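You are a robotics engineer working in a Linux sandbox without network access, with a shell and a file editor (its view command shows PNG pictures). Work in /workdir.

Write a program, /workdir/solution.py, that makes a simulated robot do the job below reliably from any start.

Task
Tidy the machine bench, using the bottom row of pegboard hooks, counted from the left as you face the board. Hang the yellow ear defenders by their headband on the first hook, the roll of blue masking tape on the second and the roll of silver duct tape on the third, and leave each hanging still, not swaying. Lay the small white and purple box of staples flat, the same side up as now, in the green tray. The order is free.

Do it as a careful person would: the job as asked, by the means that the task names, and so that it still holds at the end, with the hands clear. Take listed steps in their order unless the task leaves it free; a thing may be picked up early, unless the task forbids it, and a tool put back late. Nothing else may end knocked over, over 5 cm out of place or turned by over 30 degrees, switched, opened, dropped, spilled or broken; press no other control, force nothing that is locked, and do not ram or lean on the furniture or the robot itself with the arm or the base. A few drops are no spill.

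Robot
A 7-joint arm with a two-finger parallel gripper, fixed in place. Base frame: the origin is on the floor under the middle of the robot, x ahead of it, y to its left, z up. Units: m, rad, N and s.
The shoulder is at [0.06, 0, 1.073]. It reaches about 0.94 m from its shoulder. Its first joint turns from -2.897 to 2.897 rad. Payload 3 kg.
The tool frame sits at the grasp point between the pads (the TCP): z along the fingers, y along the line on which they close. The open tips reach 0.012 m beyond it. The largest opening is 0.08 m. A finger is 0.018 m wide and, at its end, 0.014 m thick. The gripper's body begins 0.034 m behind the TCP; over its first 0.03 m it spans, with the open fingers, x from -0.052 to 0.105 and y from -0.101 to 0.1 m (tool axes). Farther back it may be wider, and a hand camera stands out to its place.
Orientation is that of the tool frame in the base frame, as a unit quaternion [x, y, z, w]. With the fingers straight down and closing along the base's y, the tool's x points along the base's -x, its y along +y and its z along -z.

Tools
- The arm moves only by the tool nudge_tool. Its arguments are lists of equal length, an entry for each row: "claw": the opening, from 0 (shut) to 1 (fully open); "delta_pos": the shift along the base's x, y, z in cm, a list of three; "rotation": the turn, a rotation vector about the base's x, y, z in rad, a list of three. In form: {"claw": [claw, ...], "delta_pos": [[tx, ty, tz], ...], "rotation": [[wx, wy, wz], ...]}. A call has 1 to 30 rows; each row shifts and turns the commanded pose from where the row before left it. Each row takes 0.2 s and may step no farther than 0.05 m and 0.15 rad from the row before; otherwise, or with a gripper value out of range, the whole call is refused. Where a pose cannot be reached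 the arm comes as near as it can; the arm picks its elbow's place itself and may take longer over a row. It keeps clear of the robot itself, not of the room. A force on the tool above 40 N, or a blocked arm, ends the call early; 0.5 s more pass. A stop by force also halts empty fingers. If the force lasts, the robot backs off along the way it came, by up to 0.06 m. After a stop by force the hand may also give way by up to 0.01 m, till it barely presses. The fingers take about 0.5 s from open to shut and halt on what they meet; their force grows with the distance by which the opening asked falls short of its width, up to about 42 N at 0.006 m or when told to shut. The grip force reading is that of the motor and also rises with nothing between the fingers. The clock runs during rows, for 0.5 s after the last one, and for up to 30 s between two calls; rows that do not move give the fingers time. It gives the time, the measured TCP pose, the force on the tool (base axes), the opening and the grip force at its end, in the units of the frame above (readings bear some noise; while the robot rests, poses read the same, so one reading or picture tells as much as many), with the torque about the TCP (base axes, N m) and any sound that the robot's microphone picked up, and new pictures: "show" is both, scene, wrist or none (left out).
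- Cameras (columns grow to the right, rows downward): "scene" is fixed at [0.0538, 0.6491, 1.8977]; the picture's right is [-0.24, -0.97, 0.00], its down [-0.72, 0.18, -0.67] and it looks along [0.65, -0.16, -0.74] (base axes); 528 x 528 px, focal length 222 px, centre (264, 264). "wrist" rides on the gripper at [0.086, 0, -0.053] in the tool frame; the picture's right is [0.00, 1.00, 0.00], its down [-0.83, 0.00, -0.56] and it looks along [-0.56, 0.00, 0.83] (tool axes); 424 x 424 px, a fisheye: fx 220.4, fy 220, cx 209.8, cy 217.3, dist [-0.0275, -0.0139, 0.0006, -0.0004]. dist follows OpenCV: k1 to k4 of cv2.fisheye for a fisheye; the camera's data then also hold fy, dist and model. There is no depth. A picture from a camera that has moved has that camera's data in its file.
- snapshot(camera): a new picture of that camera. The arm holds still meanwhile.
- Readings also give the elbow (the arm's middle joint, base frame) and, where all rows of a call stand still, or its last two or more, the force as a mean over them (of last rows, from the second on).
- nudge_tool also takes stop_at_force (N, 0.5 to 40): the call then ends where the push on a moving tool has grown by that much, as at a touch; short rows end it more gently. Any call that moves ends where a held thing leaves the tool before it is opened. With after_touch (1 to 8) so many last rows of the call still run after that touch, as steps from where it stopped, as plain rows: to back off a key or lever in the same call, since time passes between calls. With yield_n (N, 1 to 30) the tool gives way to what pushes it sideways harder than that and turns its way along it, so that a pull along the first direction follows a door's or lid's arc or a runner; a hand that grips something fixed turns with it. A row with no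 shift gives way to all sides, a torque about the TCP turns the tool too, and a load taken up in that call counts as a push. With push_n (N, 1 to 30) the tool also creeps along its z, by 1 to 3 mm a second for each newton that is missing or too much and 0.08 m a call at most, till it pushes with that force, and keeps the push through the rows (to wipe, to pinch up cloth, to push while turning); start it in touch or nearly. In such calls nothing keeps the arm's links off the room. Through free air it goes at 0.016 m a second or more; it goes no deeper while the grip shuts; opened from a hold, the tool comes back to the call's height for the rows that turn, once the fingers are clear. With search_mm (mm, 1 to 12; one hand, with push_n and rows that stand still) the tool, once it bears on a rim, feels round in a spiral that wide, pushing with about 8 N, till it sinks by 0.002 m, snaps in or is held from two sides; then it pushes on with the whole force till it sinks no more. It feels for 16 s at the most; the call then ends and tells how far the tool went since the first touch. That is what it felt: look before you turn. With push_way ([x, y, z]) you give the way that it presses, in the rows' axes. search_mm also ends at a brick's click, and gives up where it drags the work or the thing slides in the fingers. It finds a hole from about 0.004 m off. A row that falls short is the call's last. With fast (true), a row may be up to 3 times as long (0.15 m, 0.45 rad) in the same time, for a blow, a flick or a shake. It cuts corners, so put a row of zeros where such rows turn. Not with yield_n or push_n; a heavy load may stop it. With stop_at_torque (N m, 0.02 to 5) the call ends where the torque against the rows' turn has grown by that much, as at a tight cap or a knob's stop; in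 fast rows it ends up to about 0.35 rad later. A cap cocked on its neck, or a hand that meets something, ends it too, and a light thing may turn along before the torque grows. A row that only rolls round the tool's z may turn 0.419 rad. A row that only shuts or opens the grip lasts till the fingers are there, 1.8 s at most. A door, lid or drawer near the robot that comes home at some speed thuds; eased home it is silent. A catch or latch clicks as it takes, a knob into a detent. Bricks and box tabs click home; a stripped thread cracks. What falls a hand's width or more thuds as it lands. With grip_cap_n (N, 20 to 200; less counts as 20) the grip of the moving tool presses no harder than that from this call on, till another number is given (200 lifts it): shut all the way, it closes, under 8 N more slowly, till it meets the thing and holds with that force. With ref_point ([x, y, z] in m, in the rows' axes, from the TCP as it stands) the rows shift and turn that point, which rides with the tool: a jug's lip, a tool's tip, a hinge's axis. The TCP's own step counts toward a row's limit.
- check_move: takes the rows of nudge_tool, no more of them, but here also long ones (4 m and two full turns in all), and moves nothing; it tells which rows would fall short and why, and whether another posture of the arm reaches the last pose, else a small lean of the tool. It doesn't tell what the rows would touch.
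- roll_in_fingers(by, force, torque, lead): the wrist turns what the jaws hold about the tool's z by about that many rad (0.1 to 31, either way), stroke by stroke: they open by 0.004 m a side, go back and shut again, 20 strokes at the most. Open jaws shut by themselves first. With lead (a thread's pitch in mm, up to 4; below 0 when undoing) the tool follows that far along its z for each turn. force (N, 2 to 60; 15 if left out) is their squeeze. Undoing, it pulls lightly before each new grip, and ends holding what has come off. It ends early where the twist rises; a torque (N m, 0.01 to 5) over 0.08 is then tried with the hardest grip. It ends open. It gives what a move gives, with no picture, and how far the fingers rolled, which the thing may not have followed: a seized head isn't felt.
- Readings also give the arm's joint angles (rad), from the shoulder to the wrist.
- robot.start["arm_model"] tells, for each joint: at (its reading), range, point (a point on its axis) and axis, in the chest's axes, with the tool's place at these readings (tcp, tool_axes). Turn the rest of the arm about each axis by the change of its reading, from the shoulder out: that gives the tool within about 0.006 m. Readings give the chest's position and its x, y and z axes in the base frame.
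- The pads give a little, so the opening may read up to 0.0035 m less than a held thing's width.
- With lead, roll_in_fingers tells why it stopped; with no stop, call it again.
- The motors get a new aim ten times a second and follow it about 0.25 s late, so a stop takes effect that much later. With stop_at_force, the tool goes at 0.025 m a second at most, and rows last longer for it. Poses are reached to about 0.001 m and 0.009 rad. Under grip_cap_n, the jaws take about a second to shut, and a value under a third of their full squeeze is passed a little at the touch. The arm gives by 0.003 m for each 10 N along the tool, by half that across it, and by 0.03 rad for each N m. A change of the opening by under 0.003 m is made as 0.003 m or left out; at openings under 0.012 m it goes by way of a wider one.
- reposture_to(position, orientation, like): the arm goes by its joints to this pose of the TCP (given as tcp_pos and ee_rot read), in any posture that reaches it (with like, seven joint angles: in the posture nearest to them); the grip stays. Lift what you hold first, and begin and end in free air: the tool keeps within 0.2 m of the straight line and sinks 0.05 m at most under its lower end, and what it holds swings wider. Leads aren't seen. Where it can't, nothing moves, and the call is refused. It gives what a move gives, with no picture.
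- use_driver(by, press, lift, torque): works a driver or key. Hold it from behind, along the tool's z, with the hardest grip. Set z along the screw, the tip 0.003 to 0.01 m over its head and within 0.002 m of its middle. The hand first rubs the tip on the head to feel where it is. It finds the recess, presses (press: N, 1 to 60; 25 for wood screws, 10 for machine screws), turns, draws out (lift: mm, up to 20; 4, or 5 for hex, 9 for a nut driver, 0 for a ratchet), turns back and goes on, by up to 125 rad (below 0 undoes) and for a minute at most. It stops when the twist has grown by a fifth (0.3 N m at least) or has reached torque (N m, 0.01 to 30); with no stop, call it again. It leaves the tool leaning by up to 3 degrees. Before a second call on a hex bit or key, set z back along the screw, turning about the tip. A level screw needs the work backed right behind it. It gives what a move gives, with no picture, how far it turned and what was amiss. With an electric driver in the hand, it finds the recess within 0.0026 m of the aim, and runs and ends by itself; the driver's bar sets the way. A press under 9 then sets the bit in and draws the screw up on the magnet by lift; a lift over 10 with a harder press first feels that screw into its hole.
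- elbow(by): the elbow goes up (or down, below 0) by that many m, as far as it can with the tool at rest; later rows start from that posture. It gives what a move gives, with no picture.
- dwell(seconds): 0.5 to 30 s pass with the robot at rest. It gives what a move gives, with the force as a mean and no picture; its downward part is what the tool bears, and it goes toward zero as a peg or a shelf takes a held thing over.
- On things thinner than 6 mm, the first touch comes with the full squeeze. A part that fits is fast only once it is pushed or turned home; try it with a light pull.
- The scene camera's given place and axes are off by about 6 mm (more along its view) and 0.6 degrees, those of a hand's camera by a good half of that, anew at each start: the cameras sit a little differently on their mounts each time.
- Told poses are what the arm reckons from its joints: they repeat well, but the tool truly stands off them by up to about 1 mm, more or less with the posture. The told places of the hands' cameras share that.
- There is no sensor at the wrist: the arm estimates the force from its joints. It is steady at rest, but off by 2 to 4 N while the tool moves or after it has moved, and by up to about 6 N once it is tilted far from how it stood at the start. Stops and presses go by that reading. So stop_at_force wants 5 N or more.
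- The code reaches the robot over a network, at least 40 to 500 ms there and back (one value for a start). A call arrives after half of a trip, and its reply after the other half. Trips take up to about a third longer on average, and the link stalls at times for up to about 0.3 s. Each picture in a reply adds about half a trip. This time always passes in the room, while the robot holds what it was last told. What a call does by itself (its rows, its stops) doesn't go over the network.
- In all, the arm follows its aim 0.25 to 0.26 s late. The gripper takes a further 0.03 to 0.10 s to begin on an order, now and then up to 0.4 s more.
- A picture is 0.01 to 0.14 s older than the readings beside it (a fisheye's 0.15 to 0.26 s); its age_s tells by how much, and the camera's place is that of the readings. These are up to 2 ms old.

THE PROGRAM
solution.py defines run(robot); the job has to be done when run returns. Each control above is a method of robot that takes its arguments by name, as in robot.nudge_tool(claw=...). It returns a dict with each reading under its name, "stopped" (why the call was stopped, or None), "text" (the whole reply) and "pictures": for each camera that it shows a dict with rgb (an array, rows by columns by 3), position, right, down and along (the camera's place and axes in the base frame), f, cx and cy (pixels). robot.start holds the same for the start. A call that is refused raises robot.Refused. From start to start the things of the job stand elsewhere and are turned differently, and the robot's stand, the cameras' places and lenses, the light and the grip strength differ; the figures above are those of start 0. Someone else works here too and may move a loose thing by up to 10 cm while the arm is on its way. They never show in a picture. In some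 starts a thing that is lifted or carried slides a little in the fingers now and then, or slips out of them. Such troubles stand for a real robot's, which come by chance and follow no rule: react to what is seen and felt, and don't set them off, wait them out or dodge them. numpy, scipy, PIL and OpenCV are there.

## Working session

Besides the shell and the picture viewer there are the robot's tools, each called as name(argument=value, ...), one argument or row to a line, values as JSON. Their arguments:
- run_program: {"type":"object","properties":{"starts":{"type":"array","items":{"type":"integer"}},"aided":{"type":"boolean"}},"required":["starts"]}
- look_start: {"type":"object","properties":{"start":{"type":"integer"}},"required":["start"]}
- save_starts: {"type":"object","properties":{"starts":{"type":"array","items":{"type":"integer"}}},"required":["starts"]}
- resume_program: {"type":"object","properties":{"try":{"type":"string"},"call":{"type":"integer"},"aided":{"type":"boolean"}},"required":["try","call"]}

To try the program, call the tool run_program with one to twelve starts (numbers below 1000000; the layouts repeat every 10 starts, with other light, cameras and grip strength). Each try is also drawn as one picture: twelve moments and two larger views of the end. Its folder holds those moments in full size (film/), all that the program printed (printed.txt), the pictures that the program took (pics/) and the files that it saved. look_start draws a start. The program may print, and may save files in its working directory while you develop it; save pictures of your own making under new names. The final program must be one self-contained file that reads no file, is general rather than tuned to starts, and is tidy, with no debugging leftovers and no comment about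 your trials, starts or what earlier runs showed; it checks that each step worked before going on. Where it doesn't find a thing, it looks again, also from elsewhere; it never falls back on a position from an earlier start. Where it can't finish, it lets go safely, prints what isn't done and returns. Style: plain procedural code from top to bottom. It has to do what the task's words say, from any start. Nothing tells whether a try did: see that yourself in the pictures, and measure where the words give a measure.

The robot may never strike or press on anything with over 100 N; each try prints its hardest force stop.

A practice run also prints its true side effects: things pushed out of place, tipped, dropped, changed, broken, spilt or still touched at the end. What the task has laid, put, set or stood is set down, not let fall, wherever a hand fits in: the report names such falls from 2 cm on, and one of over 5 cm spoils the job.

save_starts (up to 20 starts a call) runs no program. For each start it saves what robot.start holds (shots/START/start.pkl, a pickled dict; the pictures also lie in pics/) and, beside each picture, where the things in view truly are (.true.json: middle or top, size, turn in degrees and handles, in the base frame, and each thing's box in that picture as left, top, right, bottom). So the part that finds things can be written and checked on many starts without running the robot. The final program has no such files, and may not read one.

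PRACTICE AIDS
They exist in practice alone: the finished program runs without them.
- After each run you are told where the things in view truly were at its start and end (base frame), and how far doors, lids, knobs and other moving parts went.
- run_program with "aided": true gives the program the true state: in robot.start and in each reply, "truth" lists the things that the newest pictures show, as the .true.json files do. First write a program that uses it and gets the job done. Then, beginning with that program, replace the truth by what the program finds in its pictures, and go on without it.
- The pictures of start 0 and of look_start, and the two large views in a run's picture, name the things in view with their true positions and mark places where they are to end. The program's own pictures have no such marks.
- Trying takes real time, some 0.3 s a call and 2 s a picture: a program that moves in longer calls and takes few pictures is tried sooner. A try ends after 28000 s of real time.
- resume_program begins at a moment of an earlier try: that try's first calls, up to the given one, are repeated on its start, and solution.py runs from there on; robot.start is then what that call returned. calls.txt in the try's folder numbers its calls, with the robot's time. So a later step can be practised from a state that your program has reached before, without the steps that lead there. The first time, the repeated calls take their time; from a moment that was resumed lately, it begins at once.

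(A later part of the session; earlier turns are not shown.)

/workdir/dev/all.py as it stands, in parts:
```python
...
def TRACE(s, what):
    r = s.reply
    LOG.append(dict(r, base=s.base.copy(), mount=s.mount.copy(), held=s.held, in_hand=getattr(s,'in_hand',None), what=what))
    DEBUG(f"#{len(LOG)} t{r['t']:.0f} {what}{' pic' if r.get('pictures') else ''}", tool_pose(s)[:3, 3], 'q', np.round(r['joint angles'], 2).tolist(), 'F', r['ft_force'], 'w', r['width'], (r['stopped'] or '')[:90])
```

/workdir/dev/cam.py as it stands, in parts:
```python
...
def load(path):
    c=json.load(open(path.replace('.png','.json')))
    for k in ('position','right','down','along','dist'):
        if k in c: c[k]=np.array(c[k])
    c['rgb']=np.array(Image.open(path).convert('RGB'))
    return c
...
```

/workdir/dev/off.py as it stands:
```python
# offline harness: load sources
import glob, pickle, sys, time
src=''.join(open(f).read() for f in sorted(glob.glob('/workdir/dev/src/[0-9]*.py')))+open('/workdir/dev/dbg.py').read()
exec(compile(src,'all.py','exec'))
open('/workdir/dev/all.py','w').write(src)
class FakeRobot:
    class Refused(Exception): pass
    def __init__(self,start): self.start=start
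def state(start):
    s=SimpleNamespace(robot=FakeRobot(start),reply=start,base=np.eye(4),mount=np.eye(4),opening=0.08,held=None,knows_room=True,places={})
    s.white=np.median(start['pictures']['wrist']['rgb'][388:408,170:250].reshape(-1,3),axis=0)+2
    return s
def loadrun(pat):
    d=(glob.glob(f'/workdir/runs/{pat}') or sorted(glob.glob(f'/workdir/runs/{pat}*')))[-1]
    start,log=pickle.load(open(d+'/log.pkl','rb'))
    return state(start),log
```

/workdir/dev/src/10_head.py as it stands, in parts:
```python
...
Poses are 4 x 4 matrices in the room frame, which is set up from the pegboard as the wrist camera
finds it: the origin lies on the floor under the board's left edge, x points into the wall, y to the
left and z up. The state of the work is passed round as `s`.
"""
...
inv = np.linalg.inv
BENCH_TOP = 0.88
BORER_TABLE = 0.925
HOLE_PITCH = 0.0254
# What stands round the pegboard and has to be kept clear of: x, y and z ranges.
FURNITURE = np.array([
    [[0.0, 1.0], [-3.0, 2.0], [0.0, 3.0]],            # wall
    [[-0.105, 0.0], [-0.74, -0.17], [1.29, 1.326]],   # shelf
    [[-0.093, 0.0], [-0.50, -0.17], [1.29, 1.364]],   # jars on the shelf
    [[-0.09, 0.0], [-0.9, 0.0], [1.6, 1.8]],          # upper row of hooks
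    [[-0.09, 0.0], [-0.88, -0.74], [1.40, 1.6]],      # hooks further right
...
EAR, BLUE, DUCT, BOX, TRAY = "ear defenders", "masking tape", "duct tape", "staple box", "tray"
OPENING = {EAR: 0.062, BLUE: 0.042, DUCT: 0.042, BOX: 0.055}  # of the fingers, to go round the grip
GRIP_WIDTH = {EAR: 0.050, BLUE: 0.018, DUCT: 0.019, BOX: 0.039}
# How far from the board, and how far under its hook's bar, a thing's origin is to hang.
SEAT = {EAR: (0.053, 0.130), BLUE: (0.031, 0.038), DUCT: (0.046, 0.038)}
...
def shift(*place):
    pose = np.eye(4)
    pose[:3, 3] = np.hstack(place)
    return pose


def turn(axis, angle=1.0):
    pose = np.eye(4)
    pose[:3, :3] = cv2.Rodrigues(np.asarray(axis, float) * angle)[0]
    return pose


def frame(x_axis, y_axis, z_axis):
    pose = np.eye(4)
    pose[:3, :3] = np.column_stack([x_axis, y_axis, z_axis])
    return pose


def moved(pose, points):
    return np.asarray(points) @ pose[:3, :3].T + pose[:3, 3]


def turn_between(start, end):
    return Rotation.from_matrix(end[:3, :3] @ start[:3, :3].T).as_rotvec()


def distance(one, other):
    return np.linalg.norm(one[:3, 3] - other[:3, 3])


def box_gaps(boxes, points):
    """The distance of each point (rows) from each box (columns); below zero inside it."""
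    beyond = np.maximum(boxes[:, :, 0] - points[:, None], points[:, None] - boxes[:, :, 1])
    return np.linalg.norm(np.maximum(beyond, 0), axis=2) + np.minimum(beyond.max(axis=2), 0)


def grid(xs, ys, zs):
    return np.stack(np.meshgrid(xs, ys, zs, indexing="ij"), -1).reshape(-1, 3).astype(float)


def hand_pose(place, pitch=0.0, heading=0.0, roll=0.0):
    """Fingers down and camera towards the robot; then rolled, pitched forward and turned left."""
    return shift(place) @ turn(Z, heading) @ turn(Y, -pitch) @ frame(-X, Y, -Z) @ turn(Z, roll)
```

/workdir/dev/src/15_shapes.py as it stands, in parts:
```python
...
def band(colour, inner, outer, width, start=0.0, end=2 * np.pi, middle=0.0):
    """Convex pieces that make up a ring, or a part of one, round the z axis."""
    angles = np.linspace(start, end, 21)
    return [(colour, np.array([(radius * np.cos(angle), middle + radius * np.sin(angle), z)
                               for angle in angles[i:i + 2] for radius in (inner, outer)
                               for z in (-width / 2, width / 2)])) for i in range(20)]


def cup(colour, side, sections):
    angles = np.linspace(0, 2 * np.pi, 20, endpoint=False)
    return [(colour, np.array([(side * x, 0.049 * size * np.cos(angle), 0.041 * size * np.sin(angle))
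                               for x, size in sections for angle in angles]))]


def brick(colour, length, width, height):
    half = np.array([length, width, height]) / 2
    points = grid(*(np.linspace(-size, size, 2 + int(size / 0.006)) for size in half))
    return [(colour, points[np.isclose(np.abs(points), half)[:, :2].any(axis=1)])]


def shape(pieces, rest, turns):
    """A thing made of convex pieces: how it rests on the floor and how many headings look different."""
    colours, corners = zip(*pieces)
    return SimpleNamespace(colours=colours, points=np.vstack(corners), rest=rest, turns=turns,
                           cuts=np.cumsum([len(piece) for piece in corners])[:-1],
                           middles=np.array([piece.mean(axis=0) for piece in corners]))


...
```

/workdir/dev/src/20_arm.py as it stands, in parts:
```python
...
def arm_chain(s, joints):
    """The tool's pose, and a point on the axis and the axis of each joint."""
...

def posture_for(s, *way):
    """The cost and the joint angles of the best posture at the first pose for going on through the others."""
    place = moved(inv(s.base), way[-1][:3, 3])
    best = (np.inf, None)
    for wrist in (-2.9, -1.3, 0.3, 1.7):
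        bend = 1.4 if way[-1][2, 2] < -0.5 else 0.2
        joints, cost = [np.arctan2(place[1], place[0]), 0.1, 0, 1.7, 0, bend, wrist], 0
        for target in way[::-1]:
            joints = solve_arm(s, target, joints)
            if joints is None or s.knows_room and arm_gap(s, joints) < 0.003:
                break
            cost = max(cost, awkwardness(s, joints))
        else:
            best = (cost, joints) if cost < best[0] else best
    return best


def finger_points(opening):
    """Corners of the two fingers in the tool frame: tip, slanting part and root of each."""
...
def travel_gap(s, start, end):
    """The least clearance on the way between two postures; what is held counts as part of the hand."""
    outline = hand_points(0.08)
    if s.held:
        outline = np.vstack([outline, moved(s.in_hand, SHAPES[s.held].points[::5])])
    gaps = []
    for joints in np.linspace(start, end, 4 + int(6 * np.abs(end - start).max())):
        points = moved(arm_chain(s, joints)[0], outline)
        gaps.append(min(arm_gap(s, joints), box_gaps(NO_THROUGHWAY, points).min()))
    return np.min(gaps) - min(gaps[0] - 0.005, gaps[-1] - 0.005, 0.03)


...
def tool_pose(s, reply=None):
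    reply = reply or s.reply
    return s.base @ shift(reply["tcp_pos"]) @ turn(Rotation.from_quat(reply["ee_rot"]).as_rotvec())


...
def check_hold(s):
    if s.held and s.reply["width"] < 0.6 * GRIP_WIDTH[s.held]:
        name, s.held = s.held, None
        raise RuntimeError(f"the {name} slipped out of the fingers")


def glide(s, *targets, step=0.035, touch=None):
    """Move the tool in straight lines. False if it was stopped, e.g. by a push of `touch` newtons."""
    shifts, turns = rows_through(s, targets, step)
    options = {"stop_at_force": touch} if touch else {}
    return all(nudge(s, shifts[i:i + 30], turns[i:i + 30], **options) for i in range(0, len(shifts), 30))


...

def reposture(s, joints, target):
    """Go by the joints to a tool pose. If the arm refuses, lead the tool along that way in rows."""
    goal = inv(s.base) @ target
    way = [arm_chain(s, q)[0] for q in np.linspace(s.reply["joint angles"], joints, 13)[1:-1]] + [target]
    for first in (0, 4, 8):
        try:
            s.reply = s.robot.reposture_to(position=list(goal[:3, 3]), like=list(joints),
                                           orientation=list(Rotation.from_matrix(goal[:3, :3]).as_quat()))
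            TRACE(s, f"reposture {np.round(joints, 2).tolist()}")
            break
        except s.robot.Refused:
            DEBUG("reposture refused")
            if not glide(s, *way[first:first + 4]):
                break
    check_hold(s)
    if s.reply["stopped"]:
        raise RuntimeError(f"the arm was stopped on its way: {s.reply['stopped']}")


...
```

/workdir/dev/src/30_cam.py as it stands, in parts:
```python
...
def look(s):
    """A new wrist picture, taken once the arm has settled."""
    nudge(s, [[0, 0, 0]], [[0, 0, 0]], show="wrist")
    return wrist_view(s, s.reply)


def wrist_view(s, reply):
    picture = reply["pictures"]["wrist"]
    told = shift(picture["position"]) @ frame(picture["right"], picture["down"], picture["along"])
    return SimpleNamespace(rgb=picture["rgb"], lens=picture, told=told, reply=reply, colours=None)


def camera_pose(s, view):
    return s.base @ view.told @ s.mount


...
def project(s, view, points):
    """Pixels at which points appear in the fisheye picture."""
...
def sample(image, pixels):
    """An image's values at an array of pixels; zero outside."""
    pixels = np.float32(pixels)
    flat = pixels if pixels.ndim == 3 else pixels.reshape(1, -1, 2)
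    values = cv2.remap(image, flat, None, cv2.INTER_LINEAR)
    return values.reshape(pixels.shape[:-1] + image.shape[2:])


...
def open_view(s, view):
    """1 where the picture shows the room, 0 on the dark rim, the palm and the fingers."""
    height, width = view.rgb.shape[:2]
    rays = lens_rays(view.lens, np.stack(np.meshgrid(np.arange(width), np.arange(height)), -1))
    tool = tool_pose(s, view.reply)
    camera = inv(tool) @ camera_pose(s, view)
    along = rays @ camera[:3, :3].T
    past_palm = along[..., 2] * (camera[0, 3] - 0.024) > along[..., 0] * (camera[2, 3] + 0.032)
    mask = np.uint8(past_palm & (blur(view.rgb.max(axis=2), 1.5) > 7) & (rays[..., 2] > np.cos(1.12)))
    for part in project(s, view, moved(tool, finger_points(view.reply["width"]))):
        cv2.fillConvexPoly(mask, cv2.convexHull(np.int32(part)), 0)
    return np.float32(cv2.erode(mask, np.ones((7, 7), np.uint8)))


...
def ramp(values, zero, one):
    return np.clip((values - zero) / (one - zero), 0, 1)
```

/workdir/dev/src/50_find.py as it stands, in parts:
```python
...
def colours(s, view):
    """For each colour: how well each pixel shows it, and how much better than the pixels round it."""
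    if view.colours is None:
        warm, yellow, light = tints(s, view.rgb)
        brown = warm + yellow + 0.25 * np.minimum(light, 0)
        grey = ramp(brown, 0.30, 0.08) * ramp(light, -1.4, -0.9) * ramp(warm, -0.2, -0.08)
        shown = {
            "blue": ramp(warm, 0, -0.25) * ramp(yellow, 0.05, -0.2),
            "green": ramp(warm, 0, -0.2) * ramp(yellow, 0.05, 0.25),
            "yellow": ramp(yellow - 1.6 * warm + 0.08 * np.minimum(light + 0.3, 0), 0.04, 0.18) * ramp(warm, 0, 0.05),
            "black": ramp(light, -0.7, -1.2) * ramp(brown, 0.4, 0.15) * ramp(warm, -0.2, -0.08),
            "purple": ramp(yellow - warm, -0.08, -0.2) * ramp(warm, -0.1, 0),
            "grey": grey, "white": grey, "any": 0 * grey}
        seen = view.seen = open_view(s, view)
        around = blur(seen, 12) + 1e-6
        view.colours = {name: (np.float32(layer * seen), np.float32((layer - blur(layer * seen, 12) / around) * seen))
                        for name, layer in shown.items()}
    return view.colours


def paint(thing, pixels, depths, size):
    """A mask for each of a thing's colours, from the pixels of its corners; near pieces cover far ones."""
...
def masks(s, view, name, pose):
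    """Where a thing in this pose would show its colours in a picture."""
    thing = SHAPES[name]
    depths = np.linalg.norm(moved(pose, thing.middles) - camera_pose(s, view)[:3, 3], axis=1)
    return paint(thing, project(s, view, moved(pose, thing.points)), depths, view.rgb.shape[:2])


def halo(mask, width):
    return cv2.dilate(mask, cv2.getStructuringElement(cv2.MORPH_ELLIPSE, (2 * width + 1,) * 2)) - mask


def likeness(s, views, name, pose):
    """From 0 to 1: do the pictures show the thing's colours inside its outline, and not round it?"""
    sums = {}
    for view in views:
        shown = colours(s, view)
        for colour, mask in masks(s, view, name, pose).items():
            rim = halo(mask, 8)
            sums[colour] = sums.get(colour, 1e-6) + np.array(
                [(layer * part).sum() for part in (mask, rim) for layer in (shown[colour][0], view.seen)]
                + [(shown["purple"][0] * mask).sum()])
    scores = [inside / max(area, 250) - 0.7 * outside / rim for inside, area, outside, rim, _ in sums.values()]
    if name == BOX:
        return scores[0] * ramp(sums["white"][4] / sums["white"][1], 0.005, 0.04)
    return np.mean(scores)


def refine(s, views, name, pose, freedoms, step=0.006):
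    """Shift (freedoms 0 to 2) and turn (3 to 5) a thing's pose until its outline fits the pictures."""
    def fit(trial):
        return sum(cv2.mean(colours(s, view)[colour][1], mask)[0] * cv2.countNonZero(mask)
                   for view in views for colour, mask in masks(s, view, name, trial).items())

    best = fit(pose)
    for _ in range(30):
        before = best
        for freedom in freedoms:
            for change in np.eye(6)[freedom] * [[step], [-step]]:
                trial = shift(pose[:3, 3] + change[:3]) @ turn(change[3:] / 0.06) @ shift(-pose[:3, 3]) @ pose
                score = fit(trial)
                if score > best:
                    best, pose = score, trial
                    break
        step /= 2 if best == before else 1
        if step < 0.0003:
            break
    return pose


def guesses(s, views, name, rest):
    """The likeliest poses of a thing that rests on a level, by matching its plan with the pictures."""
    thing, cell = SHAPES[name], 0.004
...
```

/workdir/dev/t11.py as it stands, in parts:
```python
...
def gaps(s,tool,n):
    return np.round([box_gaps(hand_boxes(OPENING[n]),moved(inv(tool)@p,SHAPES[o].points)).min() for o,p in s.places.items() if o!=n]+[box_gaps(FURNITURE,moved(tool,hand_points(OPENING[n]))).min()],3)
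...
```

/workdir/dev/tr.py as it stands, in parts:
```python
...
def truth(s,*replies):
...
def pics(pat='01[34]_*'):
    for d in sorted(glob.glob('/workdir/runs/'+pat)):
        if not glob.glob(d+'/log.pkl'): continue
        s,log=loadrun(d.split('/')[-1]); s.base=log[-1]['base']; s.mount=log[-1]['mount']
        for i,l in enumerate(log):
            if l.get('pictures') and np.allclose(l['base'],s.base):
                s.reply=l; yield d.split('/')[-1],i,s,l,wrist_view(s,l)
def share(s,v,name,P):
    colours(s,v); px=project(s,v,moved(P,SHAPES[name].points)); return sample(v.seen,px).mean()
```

View /workdir/dev/z.png

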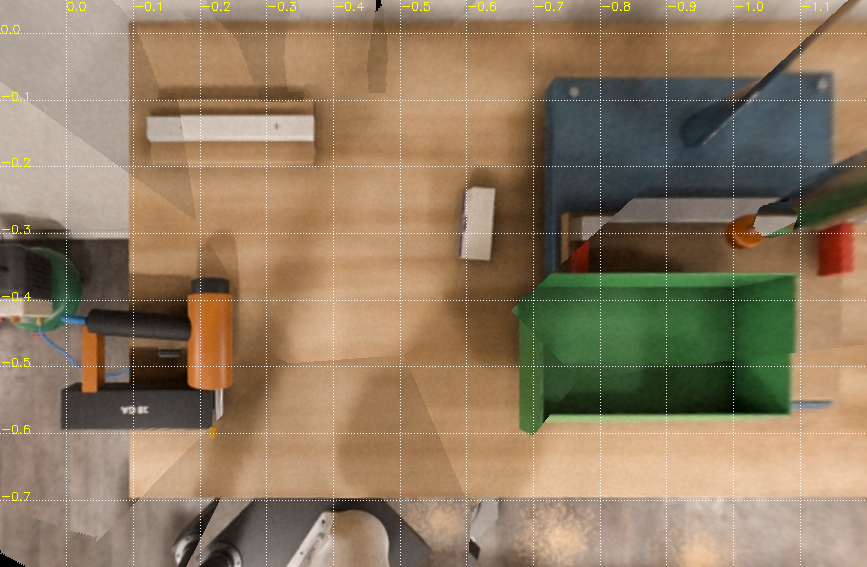

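```bash
cd /workdir/dev; cp -r src src_v1; python - <<'E'
import re
def sub(f,a,b):
    t=open(f).read(); assert t.count(a)==1,(f,a,t.count(a)); open(f,'w').write(t.replace(a,b))
f='src/10_head.py'
sub(f,'''finds it: the origin lies on the floor under the board's left edge, x points into the wall, y to the
left and z up. The state of the work is passed round as `s`.''','''finds it: the origin lies on the floor under the board, 0.075 m left of the first hook; x points into
the wall, y to the left and z up. The state of the work is passed round as `s`.''')
sub(f,'''BORER_TABLE = 0.925
''','''BORER_TABLE = 0.925
# The heights on which loose things may lie, each with its x and y range.
LEVELS = {BENCH_TOP: ((-0.72, 0.0), (-1.04, -0.08)), BORER_TABLE: ((-0.62, -0.10), (-1.04, -0.66))}
''')
sub(f,'''OPENING = {EAR: 0.062, BLUE: 0.042, DUCT: 0.042, BOX: 0.055}  # of the fingers, to go round the grip
GRIP_WIDTH = {EAR: 0.050, BLUE: 0.018, DUCT: 0.019, BOX: 0.039}
''','''SLACK = {EAR: 0.012, BLUE: 0.024, DUCT: 0.023, BOX: 0.016}  # how much wider than a grip the fingers open
''')
f='src/15_shapes.py'
t=open(f).read(); i=t.index('def shape(')
open(f,'w').write(t[:i]+'''def shape(pieces, *lies):
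    """A thing made of convex pieces, and the ways it can lie: each a turn, and how many headings look unlike."""
    colours, corners = zip(*pieces)
    return SimpleNamespace(colours=colours, points=np.vstack(corners), lies=lies,
                           cuts=np.cumsum([len(piece) for piece in corners])[:-1],
                           middles=np.array([piece.mean(axis=0) for piece in corners]))


# z is up as a thing lies at first. The ear defenders' origin is between the cups, y towards the headband.
FLAT, ON_EDGE, ON_END = np.eye(4), turn(X, np.pi / 2), turn(Y, np.pi / 2)
SHAPES = {
    BLUE: shape(band("blue", 0.041, 0.056, 0.025) + band("any", 0.038, 0.041, 0.025), (FLAT, 1), (ON_EDGE, 18)),
    DUCT: shape(band("grey", 0.041, 0.0575, 0.048) + band("any", 0.038, 0.041, 0.048), (FLAT, 1), (ON_EDGE, 18)),
    EAR: shape(band("black", 0.048, 0.057, 0.028, -0.35, np.pi + 0.35, 0.083)
               + [piece for side in (-1, 1) for piece in
                  cup("black", side, ((0.012, 0.88), (0.017, 0.98), (0.027, 0.98)))
                  + cup("yellow", side, ((0.027, 1.0), (0.045, 0.92), (0.056, 0.72), (0.06, 0.45)))],
               (turn(X, -0.2), 36), (ON_END, 36)),
    BOX: shape(brick("grey", 0.1, 0.04, 0.025), (FLAT, 18), (ON_EDGE, 18), (ON_END, 18)),
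    TRAY: shape(brick("green", 0.2, 0.3, 0.07), (FLAT, 18)),
}


def resting(name, lie, level):
    """The pose in which a thing that is turned like `lie` touches a level."""
    lie = frame(*lie[:3, :3].T)
    return shift(0, 0, level - moved(lie, SHAPES[name].points)[:, 2].min()) @ lie


''')
f='src/20_arm.py'
sub(f,'''    best = (np.inf, None)
    for wrist in (-2.9, -1.3, 0.3, 1.7):
        bend = 1.4 if way[-1][2, 2] < -0.5 else 0.2
        joints, cost = [np.arctan2(place[1], place[0]), 0.1, 0, 1.7, 0, bend, wrist], 0
''','''    best = (np.inf, None)
    twists, bend = ([0], 1.4) if points_down(way[-1]) else ([0, -1.3, 1.3], 0.2)
    for wrist in grid(twists, [bend], [-2.9, -1.3, 0.3, 1.7]):
        joints, cost = [np.arctan2(place[1], place[0]), 0.1, 0, 1.7, *wrist], 0
''')
sub(f,'''def posture_for(s''','''def points_down(tool):
    return tool[2, 2] < -0.4


def posture_for(s''')
sub(f,"min(gaps[0] - 0.005, gaps[-1] - 0.005, 0.03)","min(gaps[0] - 0.005, gaps[-1] - 0.005, 0.025)")
sub(f,'s.reply["width"] < 0.6 * GRIP_WIDTH[s.held]','s.reply["width"] < 0.01')
t=open(f).read(); i=t.index('def reposture(')
open(f,'w').write(t[:i]+'''def way_to(s, joints, target):
    """The tool's poses on the way by the joints from here to a target."""
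    return [arm_chain(s, q)[0] for q in np.linspace(s.reply["joint angles"], joints, 13)[1:-1]] + [target]


def reposture(s, joints, target):
    """Go by the joints to a tool pose. If the arm refuses, lead the tool a part of that way in rows."""
    goal, way = inv(s.base) @ target, way_to(s, joints, target)
    for first in (0, 4, 8):
        try:
            s.reply = s.robot.reposture_to(position=list(goal[:3, 3]), like=list(joints),
                                           orientation=list(Rotation.from_matrix(goal[:3, :3]).as_quat()))
            TRACE(s, f"reposture {np.round(joints, 2).tolist()}")
            break
        except s.robot.Refused as refusal:
            DEBUG("reposture refused", np.round(joints, 2).tolist(), refusal)
            if not glide(s, *way[first:first + 4]):
                break
    check_hold(s)


def drawn_in(joints, share):
    """A posture with the same wrist and heading, but with the arm drawn in and up by some share."""
    tucked = np.array([joints[0] + joints[2] * np.cos(joints[1]), -0.55, 0, 2.05, *joints[4:]])
    return joints + share * (tucked - joints)


def clear_route(s, start, end):
    """The postures to pass between two others: the least detour that is clear, or else the clearest."""
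    detours = [[drawn_in(joints, share) for joints in stops] for share in (0.15, 0.35, 0.65, 1)
               for stops in ([(start + end) / 2], [start], [end], [start, end])]
    best = (-np.inf, [])
    for route in [[], *detours]:
        gap = min(travel_gap(s, one, other) for one, other in zip([start, *route], [*route, end]))
        best = (gap, route) if gap > best[0] else best
        if gap >= 0:
            break
    DEBUG("  route", len(best[1]), "gap", round(best[0], 3))
    return best[1]


def travel(s, target, *onward):
    """Go through free air to a tool pose, in a posture from which the onward poses are in reach."""
    _, end = posture_for(s, target, *onward)
    if end is None:
        raise RuntimeError("a pose is out of reach")
    route = clear_route(s, np.array(s.reply["joint angles"]), end)
    for joints, pose in [(joints, arm_chain(s, joints)[0]) for joints in route] + [(end, target)]:
        if s.held and points_down(tool_pose(s)) and points_down(target):
            glide(s, *way_to(s, joints, pose), step=0.02)
        else:
            reposture(s, joints, pose)
        if s.reply["stopped"]:
            raise RuntimeError(f"the arm was stopped on its way: {s.reply['stopped']}")


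''')
f='src/30_cam.py'
sub(f,"reply=reply, colours=None)","reply=reply, colours=None, load=[])")
sub(f,'''on the dark rim, the palm and the fingers."""''','''on the dark rim, the palm, the fingers and the view's load."""''')
sub(f,'''    for part in project(s, view, moved(tool, finger_points(view.reply["width"]))):
        cv2.fillConvexPoly(mask, cv2.convexHull(np.int32(part)), 0)''','''    for part in [*finger_points(view.reply["width"]), *view.load]:
        cv2.fillConvexPoly(mask, cv2.convexHull(np.int32(project(s, view, moved(tool, part)))), 0)''')
f='src/50_find.py'
sub(f,'''        grey = ramp(brown, 0.30, 0.08) * ramp(light, -1.4, -0.9) * ramp(warm, -0.2, -0.08)
''','')
sub(f,'''            "grey": grey, "white": grey, "any": 0 * grey}''','''            "grey": ramp(brown, 0.30, 0.08) * ramp(light, -1.4, -0.9) * ramp(warm, -0.2, -0.08)}''')
t=open(f).read(); i=t.index('def likeness(')
open(f,'w').write(t[:i]+'''def likeness(s, views, name, pose):
    """From 0 to 1: do the pictures show the thing's colours inside its outline, and not round it?"""
    if box_gaps(FURNITURE, pose[None, :3, 3]).min() < 0:
        return 0.0
    sums = {}
    for view in views:
        shown = colours(s, view)
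        for colour, mask in masks(s, view, name, pose).items():
            sums[colour] = sums.get(colour, 1e-6) + np.array(
                [(layer * part).sum() for part in (mask, halo(mask, 8)) for layer in (shown[colour][0], view.seen)])
    return np.mean([inside / max(area, 250) - 0.7 * outside / rim for inside, area, outside, rim in sums.values()])


def label_side(s, views, pose):
    """Above zero if the box's purple label is on the broad face towards its z, below if on the other."""
    evidence = 0
    for view in views:
        x, y, z = moved(inv(pose), camera_pose(s, view)[:3, 3])
        face = grid(np.linspace(-0.045, 0.045, 31), np.linspace(-0.019, 0.019, 39), [0.0125 * np.sign(z)])
        pixels = project(s, view, moved(pose, face))
        purple = sample(colours(s, view)["purple"][0], pixels) - 0.03 * sample(view.seen, pixels)
        evidence += purple.mean() * np.sign(z) * max(0, abs(z) - 0.0125) / np.linalg.norm([x, y, z]) ** 3
    return evidence


def refine(s, views, name, start, freedoms, step=0.006, axes=np.eye(4)):
    """Shift (freedoms 0 to 2) and turn (3 to 5) a thing along some axes until its outline fits the pictures."""
    def fit(trial):
        return sum(cv2.mean(colours(s, view)[colour][1], mask)[0] * cv2.countNonZero(mask)
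                   for view in views for colour, mask in masks(s, view, name, trial).items())

    best, pose = fit(start), start
    for _ in range(30):
        before = best
        for freedom in freedoms:
            for change in np.eye(6)[freedom] * [[step], [-step]]:
                way, twist = change.reshape(2, 3) @ axes[:3, :3].T
                trial = shift(pose[:3, 3] + way) @ turn(twist / 0.06) @ shift(-pose[:3, 3]) @ pose
                score = fit(trial)
                if score > best:
                    best, pose = score, trial
                    break
        step /= 2 if best == before else 1
        if step < 0.0003:
            break
    if name in (BLUE, DUCT):  # a roll's turn about its own axis doesn't show
        pose = pose @ turn(Z, -turn_between(start, pose) @ pose[:3, 2])
    return pose


def settle(s, views, name, guess):
    """The likeness and pose that fit best near a guess; tilted or raised only if that is clearly better."""
    pose = refine(s, views, name, guess, (0, 1, 5))
    score = likeness(s, views, name, pose)
    if 0.2 < score < 0.88 and name != TRAY:
        tilted = refine(s, views, name, pose, range(6))
        tilted_score = likeness(s, views, name, tilted) - 0.05
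        score, pose = (tilted_score, tilted) if tilted_score > score else (score, pose)
    DEBUG("  settle", name, pose[:3, 3], "z", pose[:3, 2].round(2), round(np.arctan2(pose[1, 0], pose[0, 0]), 2), round(score, 2))
    return score, pose


def guesses(s, views, name, lie, headings, level):
    """The likeliest poses of a thing that lies on a level, by matching its plan with the pictures."""
    thing, rest, cell = SHAPES[name], resting(name, lie, level), 0.004
    xs, ys = (np.arange(low - 0.04, high + 0.04, cell) for low, high in LEVELS[level])
    maps = {}
    for colour in set(thing.colours) - {"any"}:
        height = moved(rest, thing.middles[np.array(thing.colours) == colour])[:, 2].mean()
        pixels = [project(s, view, grid(xs, ys, [height]).reshape(len(xs), len(ys), 3)) for view in views]
        shown = sum(sample(colours(s, view)[colour][0], at) for view, at in zip(views, pixels))
        maps[colour] = shown / np.maximum(sum(sample(view.seen, at) for view, at in zip(views, pixels)), 1)
    half = int(np.linalg.norm(thing.points, axis=1).max() / cell) + 6
    found = []
    for heading in np.arange(headings) * np.pi / 18:
        pose = turn(Z, heading) @ rest
        plan = paint(thing, moved(pose, thing.points)[:, 1::-1] / cell + half,
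                     -moved(pose, thing.middles)[:, 2], (2 * half + 1,) * 2)
        match = sum(cv2.filter2D(maps[colour], -1, mask / mask.sum() - halo(mask, 4) / halo(mask, 4).sum(),
                                 borderType=cv2.BORDER_CONSTANT) for colour, mask in plan.items())[10:-10, 10:-10]
        for _ in range(5):
            i, j = np.unravel_index(np.argmax(match), match.shape)
            found.append((match[i, j], shift(xs[10 + i], ys[10 + j], 0) @ pose))
            match[max(0, i - 12):i + 13, max(0, j - 12):j + 13] = -1
    kept = []
    for score, pose in sorted(found, key=lambda guess: -guess[0]):
        if score > 0.1 and all(distance(pose, other) > 0.05 or name == EAR and pose[:3, 1] @ other[:3, 1] < 0.5
                               for other in kept):
            kept.append(pose)
    return kept[:10]


def locate(s, views, name, hunch=None):
    """The likeness and the pose in which the pictures show a thing lying. A hunch is tried before a search."""
    best = (0.0, None) if hunch is None else settle(s, views, name, hunch)
    if best[0] < (0.62 if name == EAR else 0.7):
        found = [(likeness(s, views, name, pose), pose) for lie in SHAPES[name].lies
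                 for level in ([BORER_TABLE] if name == TRAY else LEVELS) for pose in guesses(s, views, name, *lie, level)]
        for score, guess in sorted(found, key=lambda guess: -guess[0])[:4]:
            if score > 0.1 and score > best[0] - 0.25:
                best = max(best, settle(s, views, name, guess), key=lambda fit: fit[0])
    return best


def survey(s):
    """Look over the bench, from other places too if need be, and note where the loose things lie."""
    scores = {name: 0.45 for name in [*s.to_do, TRAY]}
    s.places = {name: pose for name, pose in s.places.items() if name not in scores}
    for spots in ([(-0.46, -0.56, 1.17), (-0.46, -0.30, 1.17), (-0.26, -0.27, 1.17), (-0.26, -0.53, 1.17)],
                  [(-0.40, -0.66, 1.18), (-0.52, -0.72, 1.15), (-0.52, -0.84, 1.15)],
                  [(-0.54, -0.62, 1.15), (-0.52, -0.40, 1.13), (-0.36, -0.20, 1.13), (-0.24, -0.40, 1.12)],
                  [(-0.22, -0.50, 1.13), (-0.22, -0.66, 1.15)]):
        views = []
        for spot in spots:
            travel(s, hand_pose(spot, -0.28))
            views.append(look(s))
        for name in [name for name in scores if scores[name] < 0.65]:
            score, pose = locate(s, views, name)
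            if score > scores[name]:
                scores[name], s.places[name] = score, same_side_up(s, views, pose) if name == BOX else pose
        DEBUG("  survey", {name: round(score, 2) for name, score in scores.items()})
        if min(scores.values()) >= 0.65:
            return


def same_side_up(s, views, pose):
    """The box's pose, turned over if need be so that its z points to the side that was up at first."""
    evidence = label_side(s, views, pose)
    DEBUG("  label", round(evidence, 2))
    s.label_up = s.label_up or np.sign(evidence)
    return pose @ turn(X, np.pi) if evidence * s.label_up < 0 else pose


def look_again(s, name):
    """Bring a thing's place up to date from a new picture. Tells how far it has moved."""
    view, before = look(s), s.places.pop(name)
    view.load = [moved(s.in_hand, SHAPES[s.held].points)] if s.held else []
    score, pose = locate(s, [view], name, before)
    if score < 0.45:
        raise RuntimeError(f"lost sight of the {name}")
    s.places[name] = same_side_up(s, [view], pose) if name == BOX else pose
    return np.abs(moved(s.places[name] - before, SHAPES[name].points)).max()


def check_in_hand(s):
    """See whether the held thing has slid or turned between the pads, and note how it sits now."""
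    view, tool = look(s), tool_pose(s)
    start = tool @ s.in_hand
    pose = refine(s, [view], s.held, start, (0, 1, 2, 4), axes=tool)
    before, after = (likeness(s, [view], s.held, trial) for trial in (start, pose))
    DEBUG("  in hand", s.held, np.round([before, after], 2), "shift", (pose - start)[:3, 3] @ tool[:3, :3], "turn", turn_between(start, pose) @ tool[:3, :3])
    if after < 0.35:
        raise RuntimeError(f"the {s.held} does not sit in the fingers as it was taken")
    if after > before + 0.03:
        s.in_hand = inv(tool) @ pose


''')
sub('off.py','knows_room=True,places={})','knows_room=True,places={},label_up=0,blocked=[])')
E
cat > t27.py <<'E'
from tr import *
# label evidence, and surveys
for run in sorted(glob.glob('/workdir/runs/014_*')):
    s,log=loadrun(run.split('/')[-1]); s.base=log[-1]['base']; s.mount=log[-1]['mount']
    idx=[i for i,l in enumerate(log) if l.get('pictures') and abs(tool_pose(s,l)[2,3]-1.17)<0.003]
    for k in range(0,len(idx)-3,4):
        L=[log[i] for i in idx[k:k+4]]; V=[wrist_view(s,l) for l in L]; T=truth(s,*L); out=[]; t0=time.time()
        DEBUG=lambda *a:None
        for n in T:
            sc,P=locate(s,V,n)
            e=(P-T[n])[:3,3]*1000
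            out.append(f"{n[:4]} {sc:.2f} e{np.linalg.norm(e):.0f} z{abs(P[2,2]):.2f}"+(f" L{label_side(s,V,P):.1f}" if n==BOX else ''))
        print(run[-8:],' | '.join(out),f'{time.time()-t0:.0f}s')
E
python t27.py
```

```text
  settle ear defenders [-0.16   -0.604   0.9215] z [-0.2  -0.03  0.98] 1.72 0.76
  settle masking tape [-0.3302 -0.3887  0.8925] z [0. 0. 1.] 0.0 0.85
  settle duct tape [-0.509  -0.5211  0.904 ] z [0. 0. 1.] 0.0 0.86
  settle staple box [-0.3861 -0.6069  0.8925] z [0. 0. 1.] 1.53 0.88
  settle staple box [-0.386  -0.6046  0.9   ] z [1.   0.02 0.  ] 1.6 0.81
  settle tray [-0.4867 -0.817   0.96  ] z [0. 0. 1.] 0.0 0.95
4_start0 ear  0.76 e2 z0.98 | mask 0.85 e1 z1.00 | duct 0.86 e0 z1.00 | stap 0.88 e1 z1.00 L3.3 | tray 0.95 e4 z1.00 7s
  settle ear defenders [-0.1794 -0.6256  0.9215] z [-0.11  0.16  0.98] 0.59 0.77
  settle masking tape [-0.472  -0.3705  0.8925] z [0. 0. 1.] -0.0 0.88
  settle duct tape [-0.5316 -0.5386  0.904 ] z [0. 0. 1.] -0.0 0.89
  settle staple box [-0.3072 -0.3164  0.8925] z [0. 0. 1.] 1.47 0.92
  settle staple box [-0.3085 -0.3164  0.8962] z [ 0.84 -0.09 -0.53] 1.47 0.84
  settle tray [-0.4867 -0.8169  0.96  ] z [0. 0. 1.] 0.0 0.95
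4_start1 ear  0.77 e3 z0.98 | mask 0.88 e1 z1.00 | duct 0.89 e0 z1.00 | stap 0.92 e1 z1.00 L4.0 | tray 0.95 e4 z1.00 5s
  settle ear defenders [-0.2515 -0.632   0.9215] z [ 0.   -0.2   0.98] -3.12 0.7
  settle ear defenders [-0.252  -0.6294  0.9215] z [0.   0.2  0.98] -0.0 0.79
  settle masking tape [-0.5621 -0.3284  0.8925] z [0. 0. 1.] 0.0 0.78
  settle duct tape [-0.5896 -0.5152  0.904 ] z [0. 0. 1.] 0.0 0.87
  settle staple box [-0.2967 -0.1697  0.8925] z [0. 0. 1.] 1.37 0.88
  settle tray [-0.4871 -0.817   0.96  ] z [0. 0. 1.] 0.0 0.94
_start17 ear  0.79 e2 z0.98 | mask 0.78 e1 z1.00 | duct 0.87 e1 z1.00 | stap 0.88 e1 z1.00 L2.7 | tray 0.94 e4 z1.00 8s
  settle ear defenders [-0.4004 -0.4745  0.9215] z [-0.18 -0.07  0.98] 1.94 0.69
  settle ear defenders [-0.3979 -0.4731  0.9215] z [0.18 0.07 0.98] -1.19 0.6
  settle duct tape [-0.5911 -0.5156  0.904 ] z [0. 0. 1.] 0.0 0.8
  settle staple box [-0.4872 -0.8346  0.9375] z [0. 0. 1.] 0.3 0.86
  settle tray [-0.4875 -0.8176  0.96  ] z [0. 0. 1.] 0.0 0.87
_start17 ear  0.69 e1 z0.98 | duct 0.80 e1 z1.00 | stap 0.86 e4 z1.00 L0.8 | tray 0.87 e4 z1.00 6s
  settle ear defenders [-0.3996 -0.4847  0.9215] z [-0.19 -0.07  0.98] 1.92 0.69
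  settle ear defenders [-0.396  -0.4834  0.9215] z [0.19 0.07 0.98] -1.22 0.59
  settle duct tape [-0.5919 -0.516   0.904 ] z [0. 0. 1.] -0.0 0.8
  settle staple box [-0.4865 -0.835   0.9375] z [0. 0. 1.] 0.31 0.86
  settle tray [-0.4871 -0.8172  0.96  ] z [0. 0. 1.] 0.0 0.88
_start17 ear  0.69 e1 z0.98 | duct 0.80 e1 z1.00 | stap 0.86 e4 z1.00 L0.7 | tray 0.88 e3 z1.00 7s
  settle duct tape [-0.4789 -0.5495  0.904 ] z [0. 0. 1.] 0.0 0.88
  settle staple box [-0.4871 -0.8347  0.9375] z [0. 0. 1.] 0.32 0.86
  settle tray [-0.4871 -0.817   0.96  ] z [0. 0. 1.] 0.0 0.88
_start17 duct 0.88 e1 z1.00 | stap 0.86 e4 z1.00 L0.8 | tray 0.88 e3 z1.00 3s
  settle ear defenders [-0.1687 -0.609   0.9215] z [-0.2   0.03  0.98] 1.43 0.78
  settle ear defenders [-0.1702 -0.609   0.9215] z [ 0.19 -0.04  0.98] -1.78 0.66
  settle masking tape [-0.4567 -0.3259  0.8925] z [0. 0. 1.] -0.0 0.86
  settle duct tape [-0.464  -0.4942  0.904 ] z [0. 0. 1.] -0.0 0.89
  settle staple box [-0.2494 -0.1709  0.8925] z [0. 0. 1.] 1.85 0.87
  settle tray [-0.4871 -0.8166  0.96  ] z [0. 0. 1.] 0.0 0.95
_start18 ear  0.78 e1 z0.98 | mask 0.86 e1 z1.00 | duct 0.89 e0 z1.00 | stap 0.87 e1 z1.00 L2.8 | tray 0.95 e3 z1.00 6s
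  settle ear defenders [-0.2635 -0.575   0.9215] z [-0.13 -0.15  0.98] 2.41 0.8
  settle masking tape [-0.4549 -0.3259  0.8925] z [0. 0. 1.] -0.0 0.86
  settle staple box [-0.2494 -0.1712  0.8925] z [0. 0. 1.] 1.84 0.87
  settle tray [-0.4867 -0.8166  0.96  ] z [0. 0. 1.] 0.0 0.95
_start18 ear  0.80 e2 z0.98 | mask 0.86 e1 z1.00 | stap 0.87 e1 z1.00 L3.0 | tray 0.95 e3 z1.00 3s
  settle staple box [-0.2505 -0.1617  0.8925] z [0. 0. 1.] 1.84 0.83
  settle staple box [-0.2531 -0.1636  0.897 ] z [ 0.79  0.37 -0.49] 1.93 0.75
  settle staple box [-0.723  -0.9506  0.8925] z [0. 0. 1.] 1.92 0.69
  settle tray [-0.4875 -0.817   0.96  ] z [0. 0. 1.] 0.0 0.95
_start18 stap 0.83 e2 z1.00 L3.1 | tray 0.95 e4 z1.00 2s
  settle staple box [-0.2559 -0.1417  0.8925] z [0. 0. 1.] 1.84 0.81
  settle staple box [-0.2574 -0.1442  0.897 ] z [ 0.86  0.33 -0.4 ] 1.89 0.73
  settle staple box [-0.717 -0.937  0.9  ] z [0.89 0.46 0.  ] 2.04 0.68
  settle staple box [-0.7196 -0.956   0.8925] z [0. 0. 1.] 1.79 0.69
  settle tray [-0.4867 -0.8166  0.96  ] z [0. 0. 1.] 0.0 0.95
_start18 stap 0.81 e3 z1.00 L2.8 | tray 0.95 e3 z1.00 2s
  settle ear defenders [-0.2416 -0.588   0.9215] z [0.18 0.07 0.98] -1.18 0.84
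  settle masking tape [-0.5509 -0.3647  0.8925] z [0. 0. 1.] 0.0 0.79
  settle duct tape [-0.5635 -0.5505  0.904 ] z [0. 0. 1.] 0.0 0.87
  settle staple box [-0.3019 -0.2139  0.8925] z [0. 0. 1.] 1.65 0.93
  settle tray [-0.4892 -0.8166  0.96  ] z [0. 0. 1.] 0.0 0.95
_start19 ear  0.84 e4 z0.98 | mask 0.79 e1 z1.00 | duct 0.87 e0 z1.00 | stap 0.93 e1 z1.00 L3.4 | tray 0.95 e4 z1.00 6s
  settle staple box [-0.3007 -0.2139  0.8925] z [0. 0. 1.] 1.64 0.93
  settle tray [-0.489  -0.8166  0.96  ] z [0. 0. 1.] 0.0 0.95
_start19 stap 0.93 e1 z1.00 L3.1 | tray 0.95 e4 z1.00 2s
  settle staple box [-0.3011 -0.2077  0.8925] z [0. 0. 1.] 1.68 0.93
  settle tray [-0.4882 -0.817   0.96  ] z [0. 0. 1.] 0.0 0.94
_start19 stap 0.93 e1 z1.00 L3.0 | tray 0.94 e4 z1.00 2s
  settle staple box [-0.3015 -0.2026  0.8925] z [0. 0. 1.] 1.66 0.92
  settle tray [-0.4892 -0.817   0.96  ] z [0. 0. 1.] -0.01 0.94
_start19 stap 0.92 e1 z1.00 L2.9 | tray 0.94 e4 z1.00 2s
  settle ear defenders [-0.284  -0.5775  0.9215] z [ 0.06 -0.19  0.98] -2.83 0.78
  settle ear defenders [-0.2855 -0.5739  0.9215] z [-0.06  0.19  0.98] 0.31 0.62
  settle masking tape [-0.5061 -0.348   0.8925] z [0. 0. 1.] 0.0 0.88
  settle duct tape [-0.5134 -0.527   0.904 ] z [0. 0. 1.] 0.0 0.89
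  settle staple box [-0.3047 -0.3255  0.8925] z [0. 0. 1.] 0.77 0.94
  settle tray [-0.4871 -0.8162  0.96  ] z [0. 0. 1.] 0.0 0.95
4_start3 ear  0.78 e1 z0.98 | mask 0.88 e1 z1.00 | duct 0.89 e1 z1.00 | stap 0.94 e2 z1.00 L3.9 | tray 0.95 e3 z1.00 6s
  settle ear defenders [-0.1709 -0.5945  0.9215] z [-0.2   0.03  0.98] 1.44 0.79
  settle ear defenders [-0.175  -0.5934  0.9215] z [ 0.2  -0.03  0.98] -1.73 0.66
  settle masking tape [-0.5457 -0.3419  0.8925] z [0. 0. 1.] 0.0 0.81
  settle duct tape [-0.4632 -0.5581  0.904 ] z [0. 0. 1.] -0.0 0.88
  settle staple box [-0.0765 -0.4196  0.8925] z [0. 0. 1.] 2.95 0.86
  settle tray [-0.4864 -0.817   0.96  ] z [0. 0. 1.] 0.0 0.95
4_start4 ear  0.79 e2 z0.98 | mask 0.81 e1 z1.00 | duct 0.88 e0 z1.00 | stap 0.86 e1 z1.00 L0.9 | tray 0.95 e4 z1.00 5s
  settle ear defenders [-0.1726 -0.5434  0.9215] z [0.17 0.11 0.98] -1.0 0.82
  settle masking tape [-0.5265 -0.3324  0.8925] z [0. 0. 1.] 0.0 0.86
  settle duct tape [-0.473  -0.5142  0.904 ] z [0. 0. 1.] -0.0 0.88
  settle staple box [-0.2956 -0.3429  0.8925] z [0. 0. 1.] 1.71 0.94
  settle tray [-0.4852 -0.8162  0.96  ] z [0. 0. 1.] 0.0 0.95
4_start5 ear  0.82 e1 z0.98 | mask 0.86 e2 z1.00 | duct 0.88 e0 z1.00 | stap 0.94 e1 z1.00 L3.7 | tray 0.95 e4 z1.00 4s
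  settle ear defenders [-0.1726 -0.5372  0.9215] z [0.13 0.15 0.98] -0.69 0.81
  settle masking tape [-0.577  -0.3407  0.8925] z [0. 0. 1.] 0.0 0.8
  settle duct tape [-0.4937 -0.5127  0.904 ] z [0. 0. 1.] 0.0 0.88
  settle staple box [-0.3734 -0.5226  0.8925] z [0. 0. 1.] 1.81 0.93
  settle staple box [-0.374  -0.5222  0.9   ] z [0.98 0.17 0.  ] 1.75 0.8
  settle tray [-0.4849 -0.8169  0.96  ] z [0. 0. 1.] 0.0 0.94
4_start6 ear  0.81 e1 z0.98 | mask 0.80 e1 z1.00 | duct 0.88 e0 z1.00 | stap 0.93 e1 z1.00 L4.1 | tray 0.94 e4 z1.00 6s
  settle staple box [-0.287  -0.6112  0.8925] z [0. 0. 1.] 3.07 0.93
  settle tray [-0.4852 -0.8169  0.96  ] z [0. 0. 1.] 0.0 0.95
4_start6 stap 0.93 e1 z1.00 L-0.5 | tray 0.95 e4 z1.00 2s
```

```bash
cd /workdir/dev; python - <<'E'
def sub(f,a,b):
    t=open(f).read(); assert t.count(a)==1,(f,a,t.count(a)); open(f,'w').write(t.replace(a,b))
f='src/10_head.py'
sub(f,'''LEVELS = {BENCH_TOP: ((-0.72, 0.0), (-1.04, -0.08)), BORER_TABLE: ((-0.62, -0.10), (-1.04, -0.66))}''',
'''LEVELS = {BENCH_TOP: ((-0.69, 0.0), (-1.04, -0.10)), BORER_TABLE: ((-0.60, -0.10), (-1.04, -0.66))}''')
f='src/15_shapes.py'
sub(f,'band("black", 0.048','band("dark", 0.048')
f='src/50_find.py'
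sub(f,'''        shown = {
''','''        black = ramp(light, -0.7, -1.2) * ramp(brown, 0.4, 0.15) * ramp(warm, -0.2, -0.08)
        shown = {
''')
sub(f,'''            "black": ramp(light, -0.7, -1.2) * ramp(brown, 0.4, 0.15) * ramp(warm, -0.2, -0.08),
''','''            "black": black, "dark": black,  # two names, so that cushions and headband count each by itself
''')
sub(f,'''    if box_gaps(FURNITURE, pose[None, :3, 3]).min() < 0:
        return 0.0
    sums''','''    sums''')
sub(f,'''def settle(s''','''def lies_free(pose):
    """Whether a thing could lie there: over the bench and not within the furniture."""
    (front, _), (_, left) = LEVELS[BENCH_TOP]
    return pose[0, 3] > front and pose[1, 3] < left and box_gaps(FURNITURE, pose[None, :3, 3]).min() > 0


def settle(s''')
sub(f,"    return score, pose\n","    return score * lies_free(pose), pose\n")
sub(f,'''        if score > 0.1 and all(distance(pose, other) > 0.05 or name == EAR and pose[:3, 1] @ other[:3, 1] < 0.5
                               for other in kept):''','''        new = all(distance(pose, other) > 0.05 or name == EAR and pose[:3, 1] @ other[:3, 1] < 0.5 for other in kept)
        if score > 0.1 and new and lies_free(pose):''')
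sub(f,'''    s.label_up = s.label_up or np.sign(evidence)
''','''    if s.undisturbed:
        s.label_up = np.sign(evidence)
''')
sub('off.py','label_up=0,','label_up=1,undisturbed=True,')
E
cat > t28.py <<'E'
from tr import *
import off; off.DEBUG=lambda *a:None
rows=[]
for run,i,s,l,v in pics():
    if l['held'] or tool_pose(s)[2,2]>-0.7: continue
    T=truth(s,l)
    if EAR not in T: continue
    P=T[EAR]; near=np.linalg.norm((P-tool_pose(s))[:2,3])
    if near>0.2 or P[2,3]>0.93 or share(s,v,EAR,P)<0.7: continue
    a,Q=settle(s,[v],EAR,P); b,F=settle(s,[v],EAR,P@turn(X,0.2)@turn(Z,np.pi)@turn(X,-0.2))
    rows.append([tool_pose(s)[2,3],a,b,a-b,1000*distance(P,Q),abs(turn_between(P,Q)).max()])
R=np.array(rows)
for lo,hi in ((0.9,1.0),(1.0,1.11),(1.11,1.3)):
    r=R[(R[:,0]>lo)&(R[:,0]<hi)]; print(len(r),r.min(0).round(2),np.median(r,0).round(2),r.max(0).round(2))
E
python t28.py
```

```text
25 [ 0.97  0.6   0.26 -0.03  0.    0.  ] [0.99 0.71 0.47 0.25 0.84 0.01] [0.99 0.84 0.65 0.43 2.73 0.04]
45 [1.07 0.61 0.4  0.14 0.   0.  ] [1.07 0.68 0.45 0.23 0.84 0.01] [1.08 0.82 0.57 0.29 3.02 0.04]
19 [1.17 0.6  0.45 0.14 0.   0.  ] [1.17 0.76 0.52 0.22 1.35 0.01] [1.17 0.83 0.61 0.26 4.58 0.14]
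```

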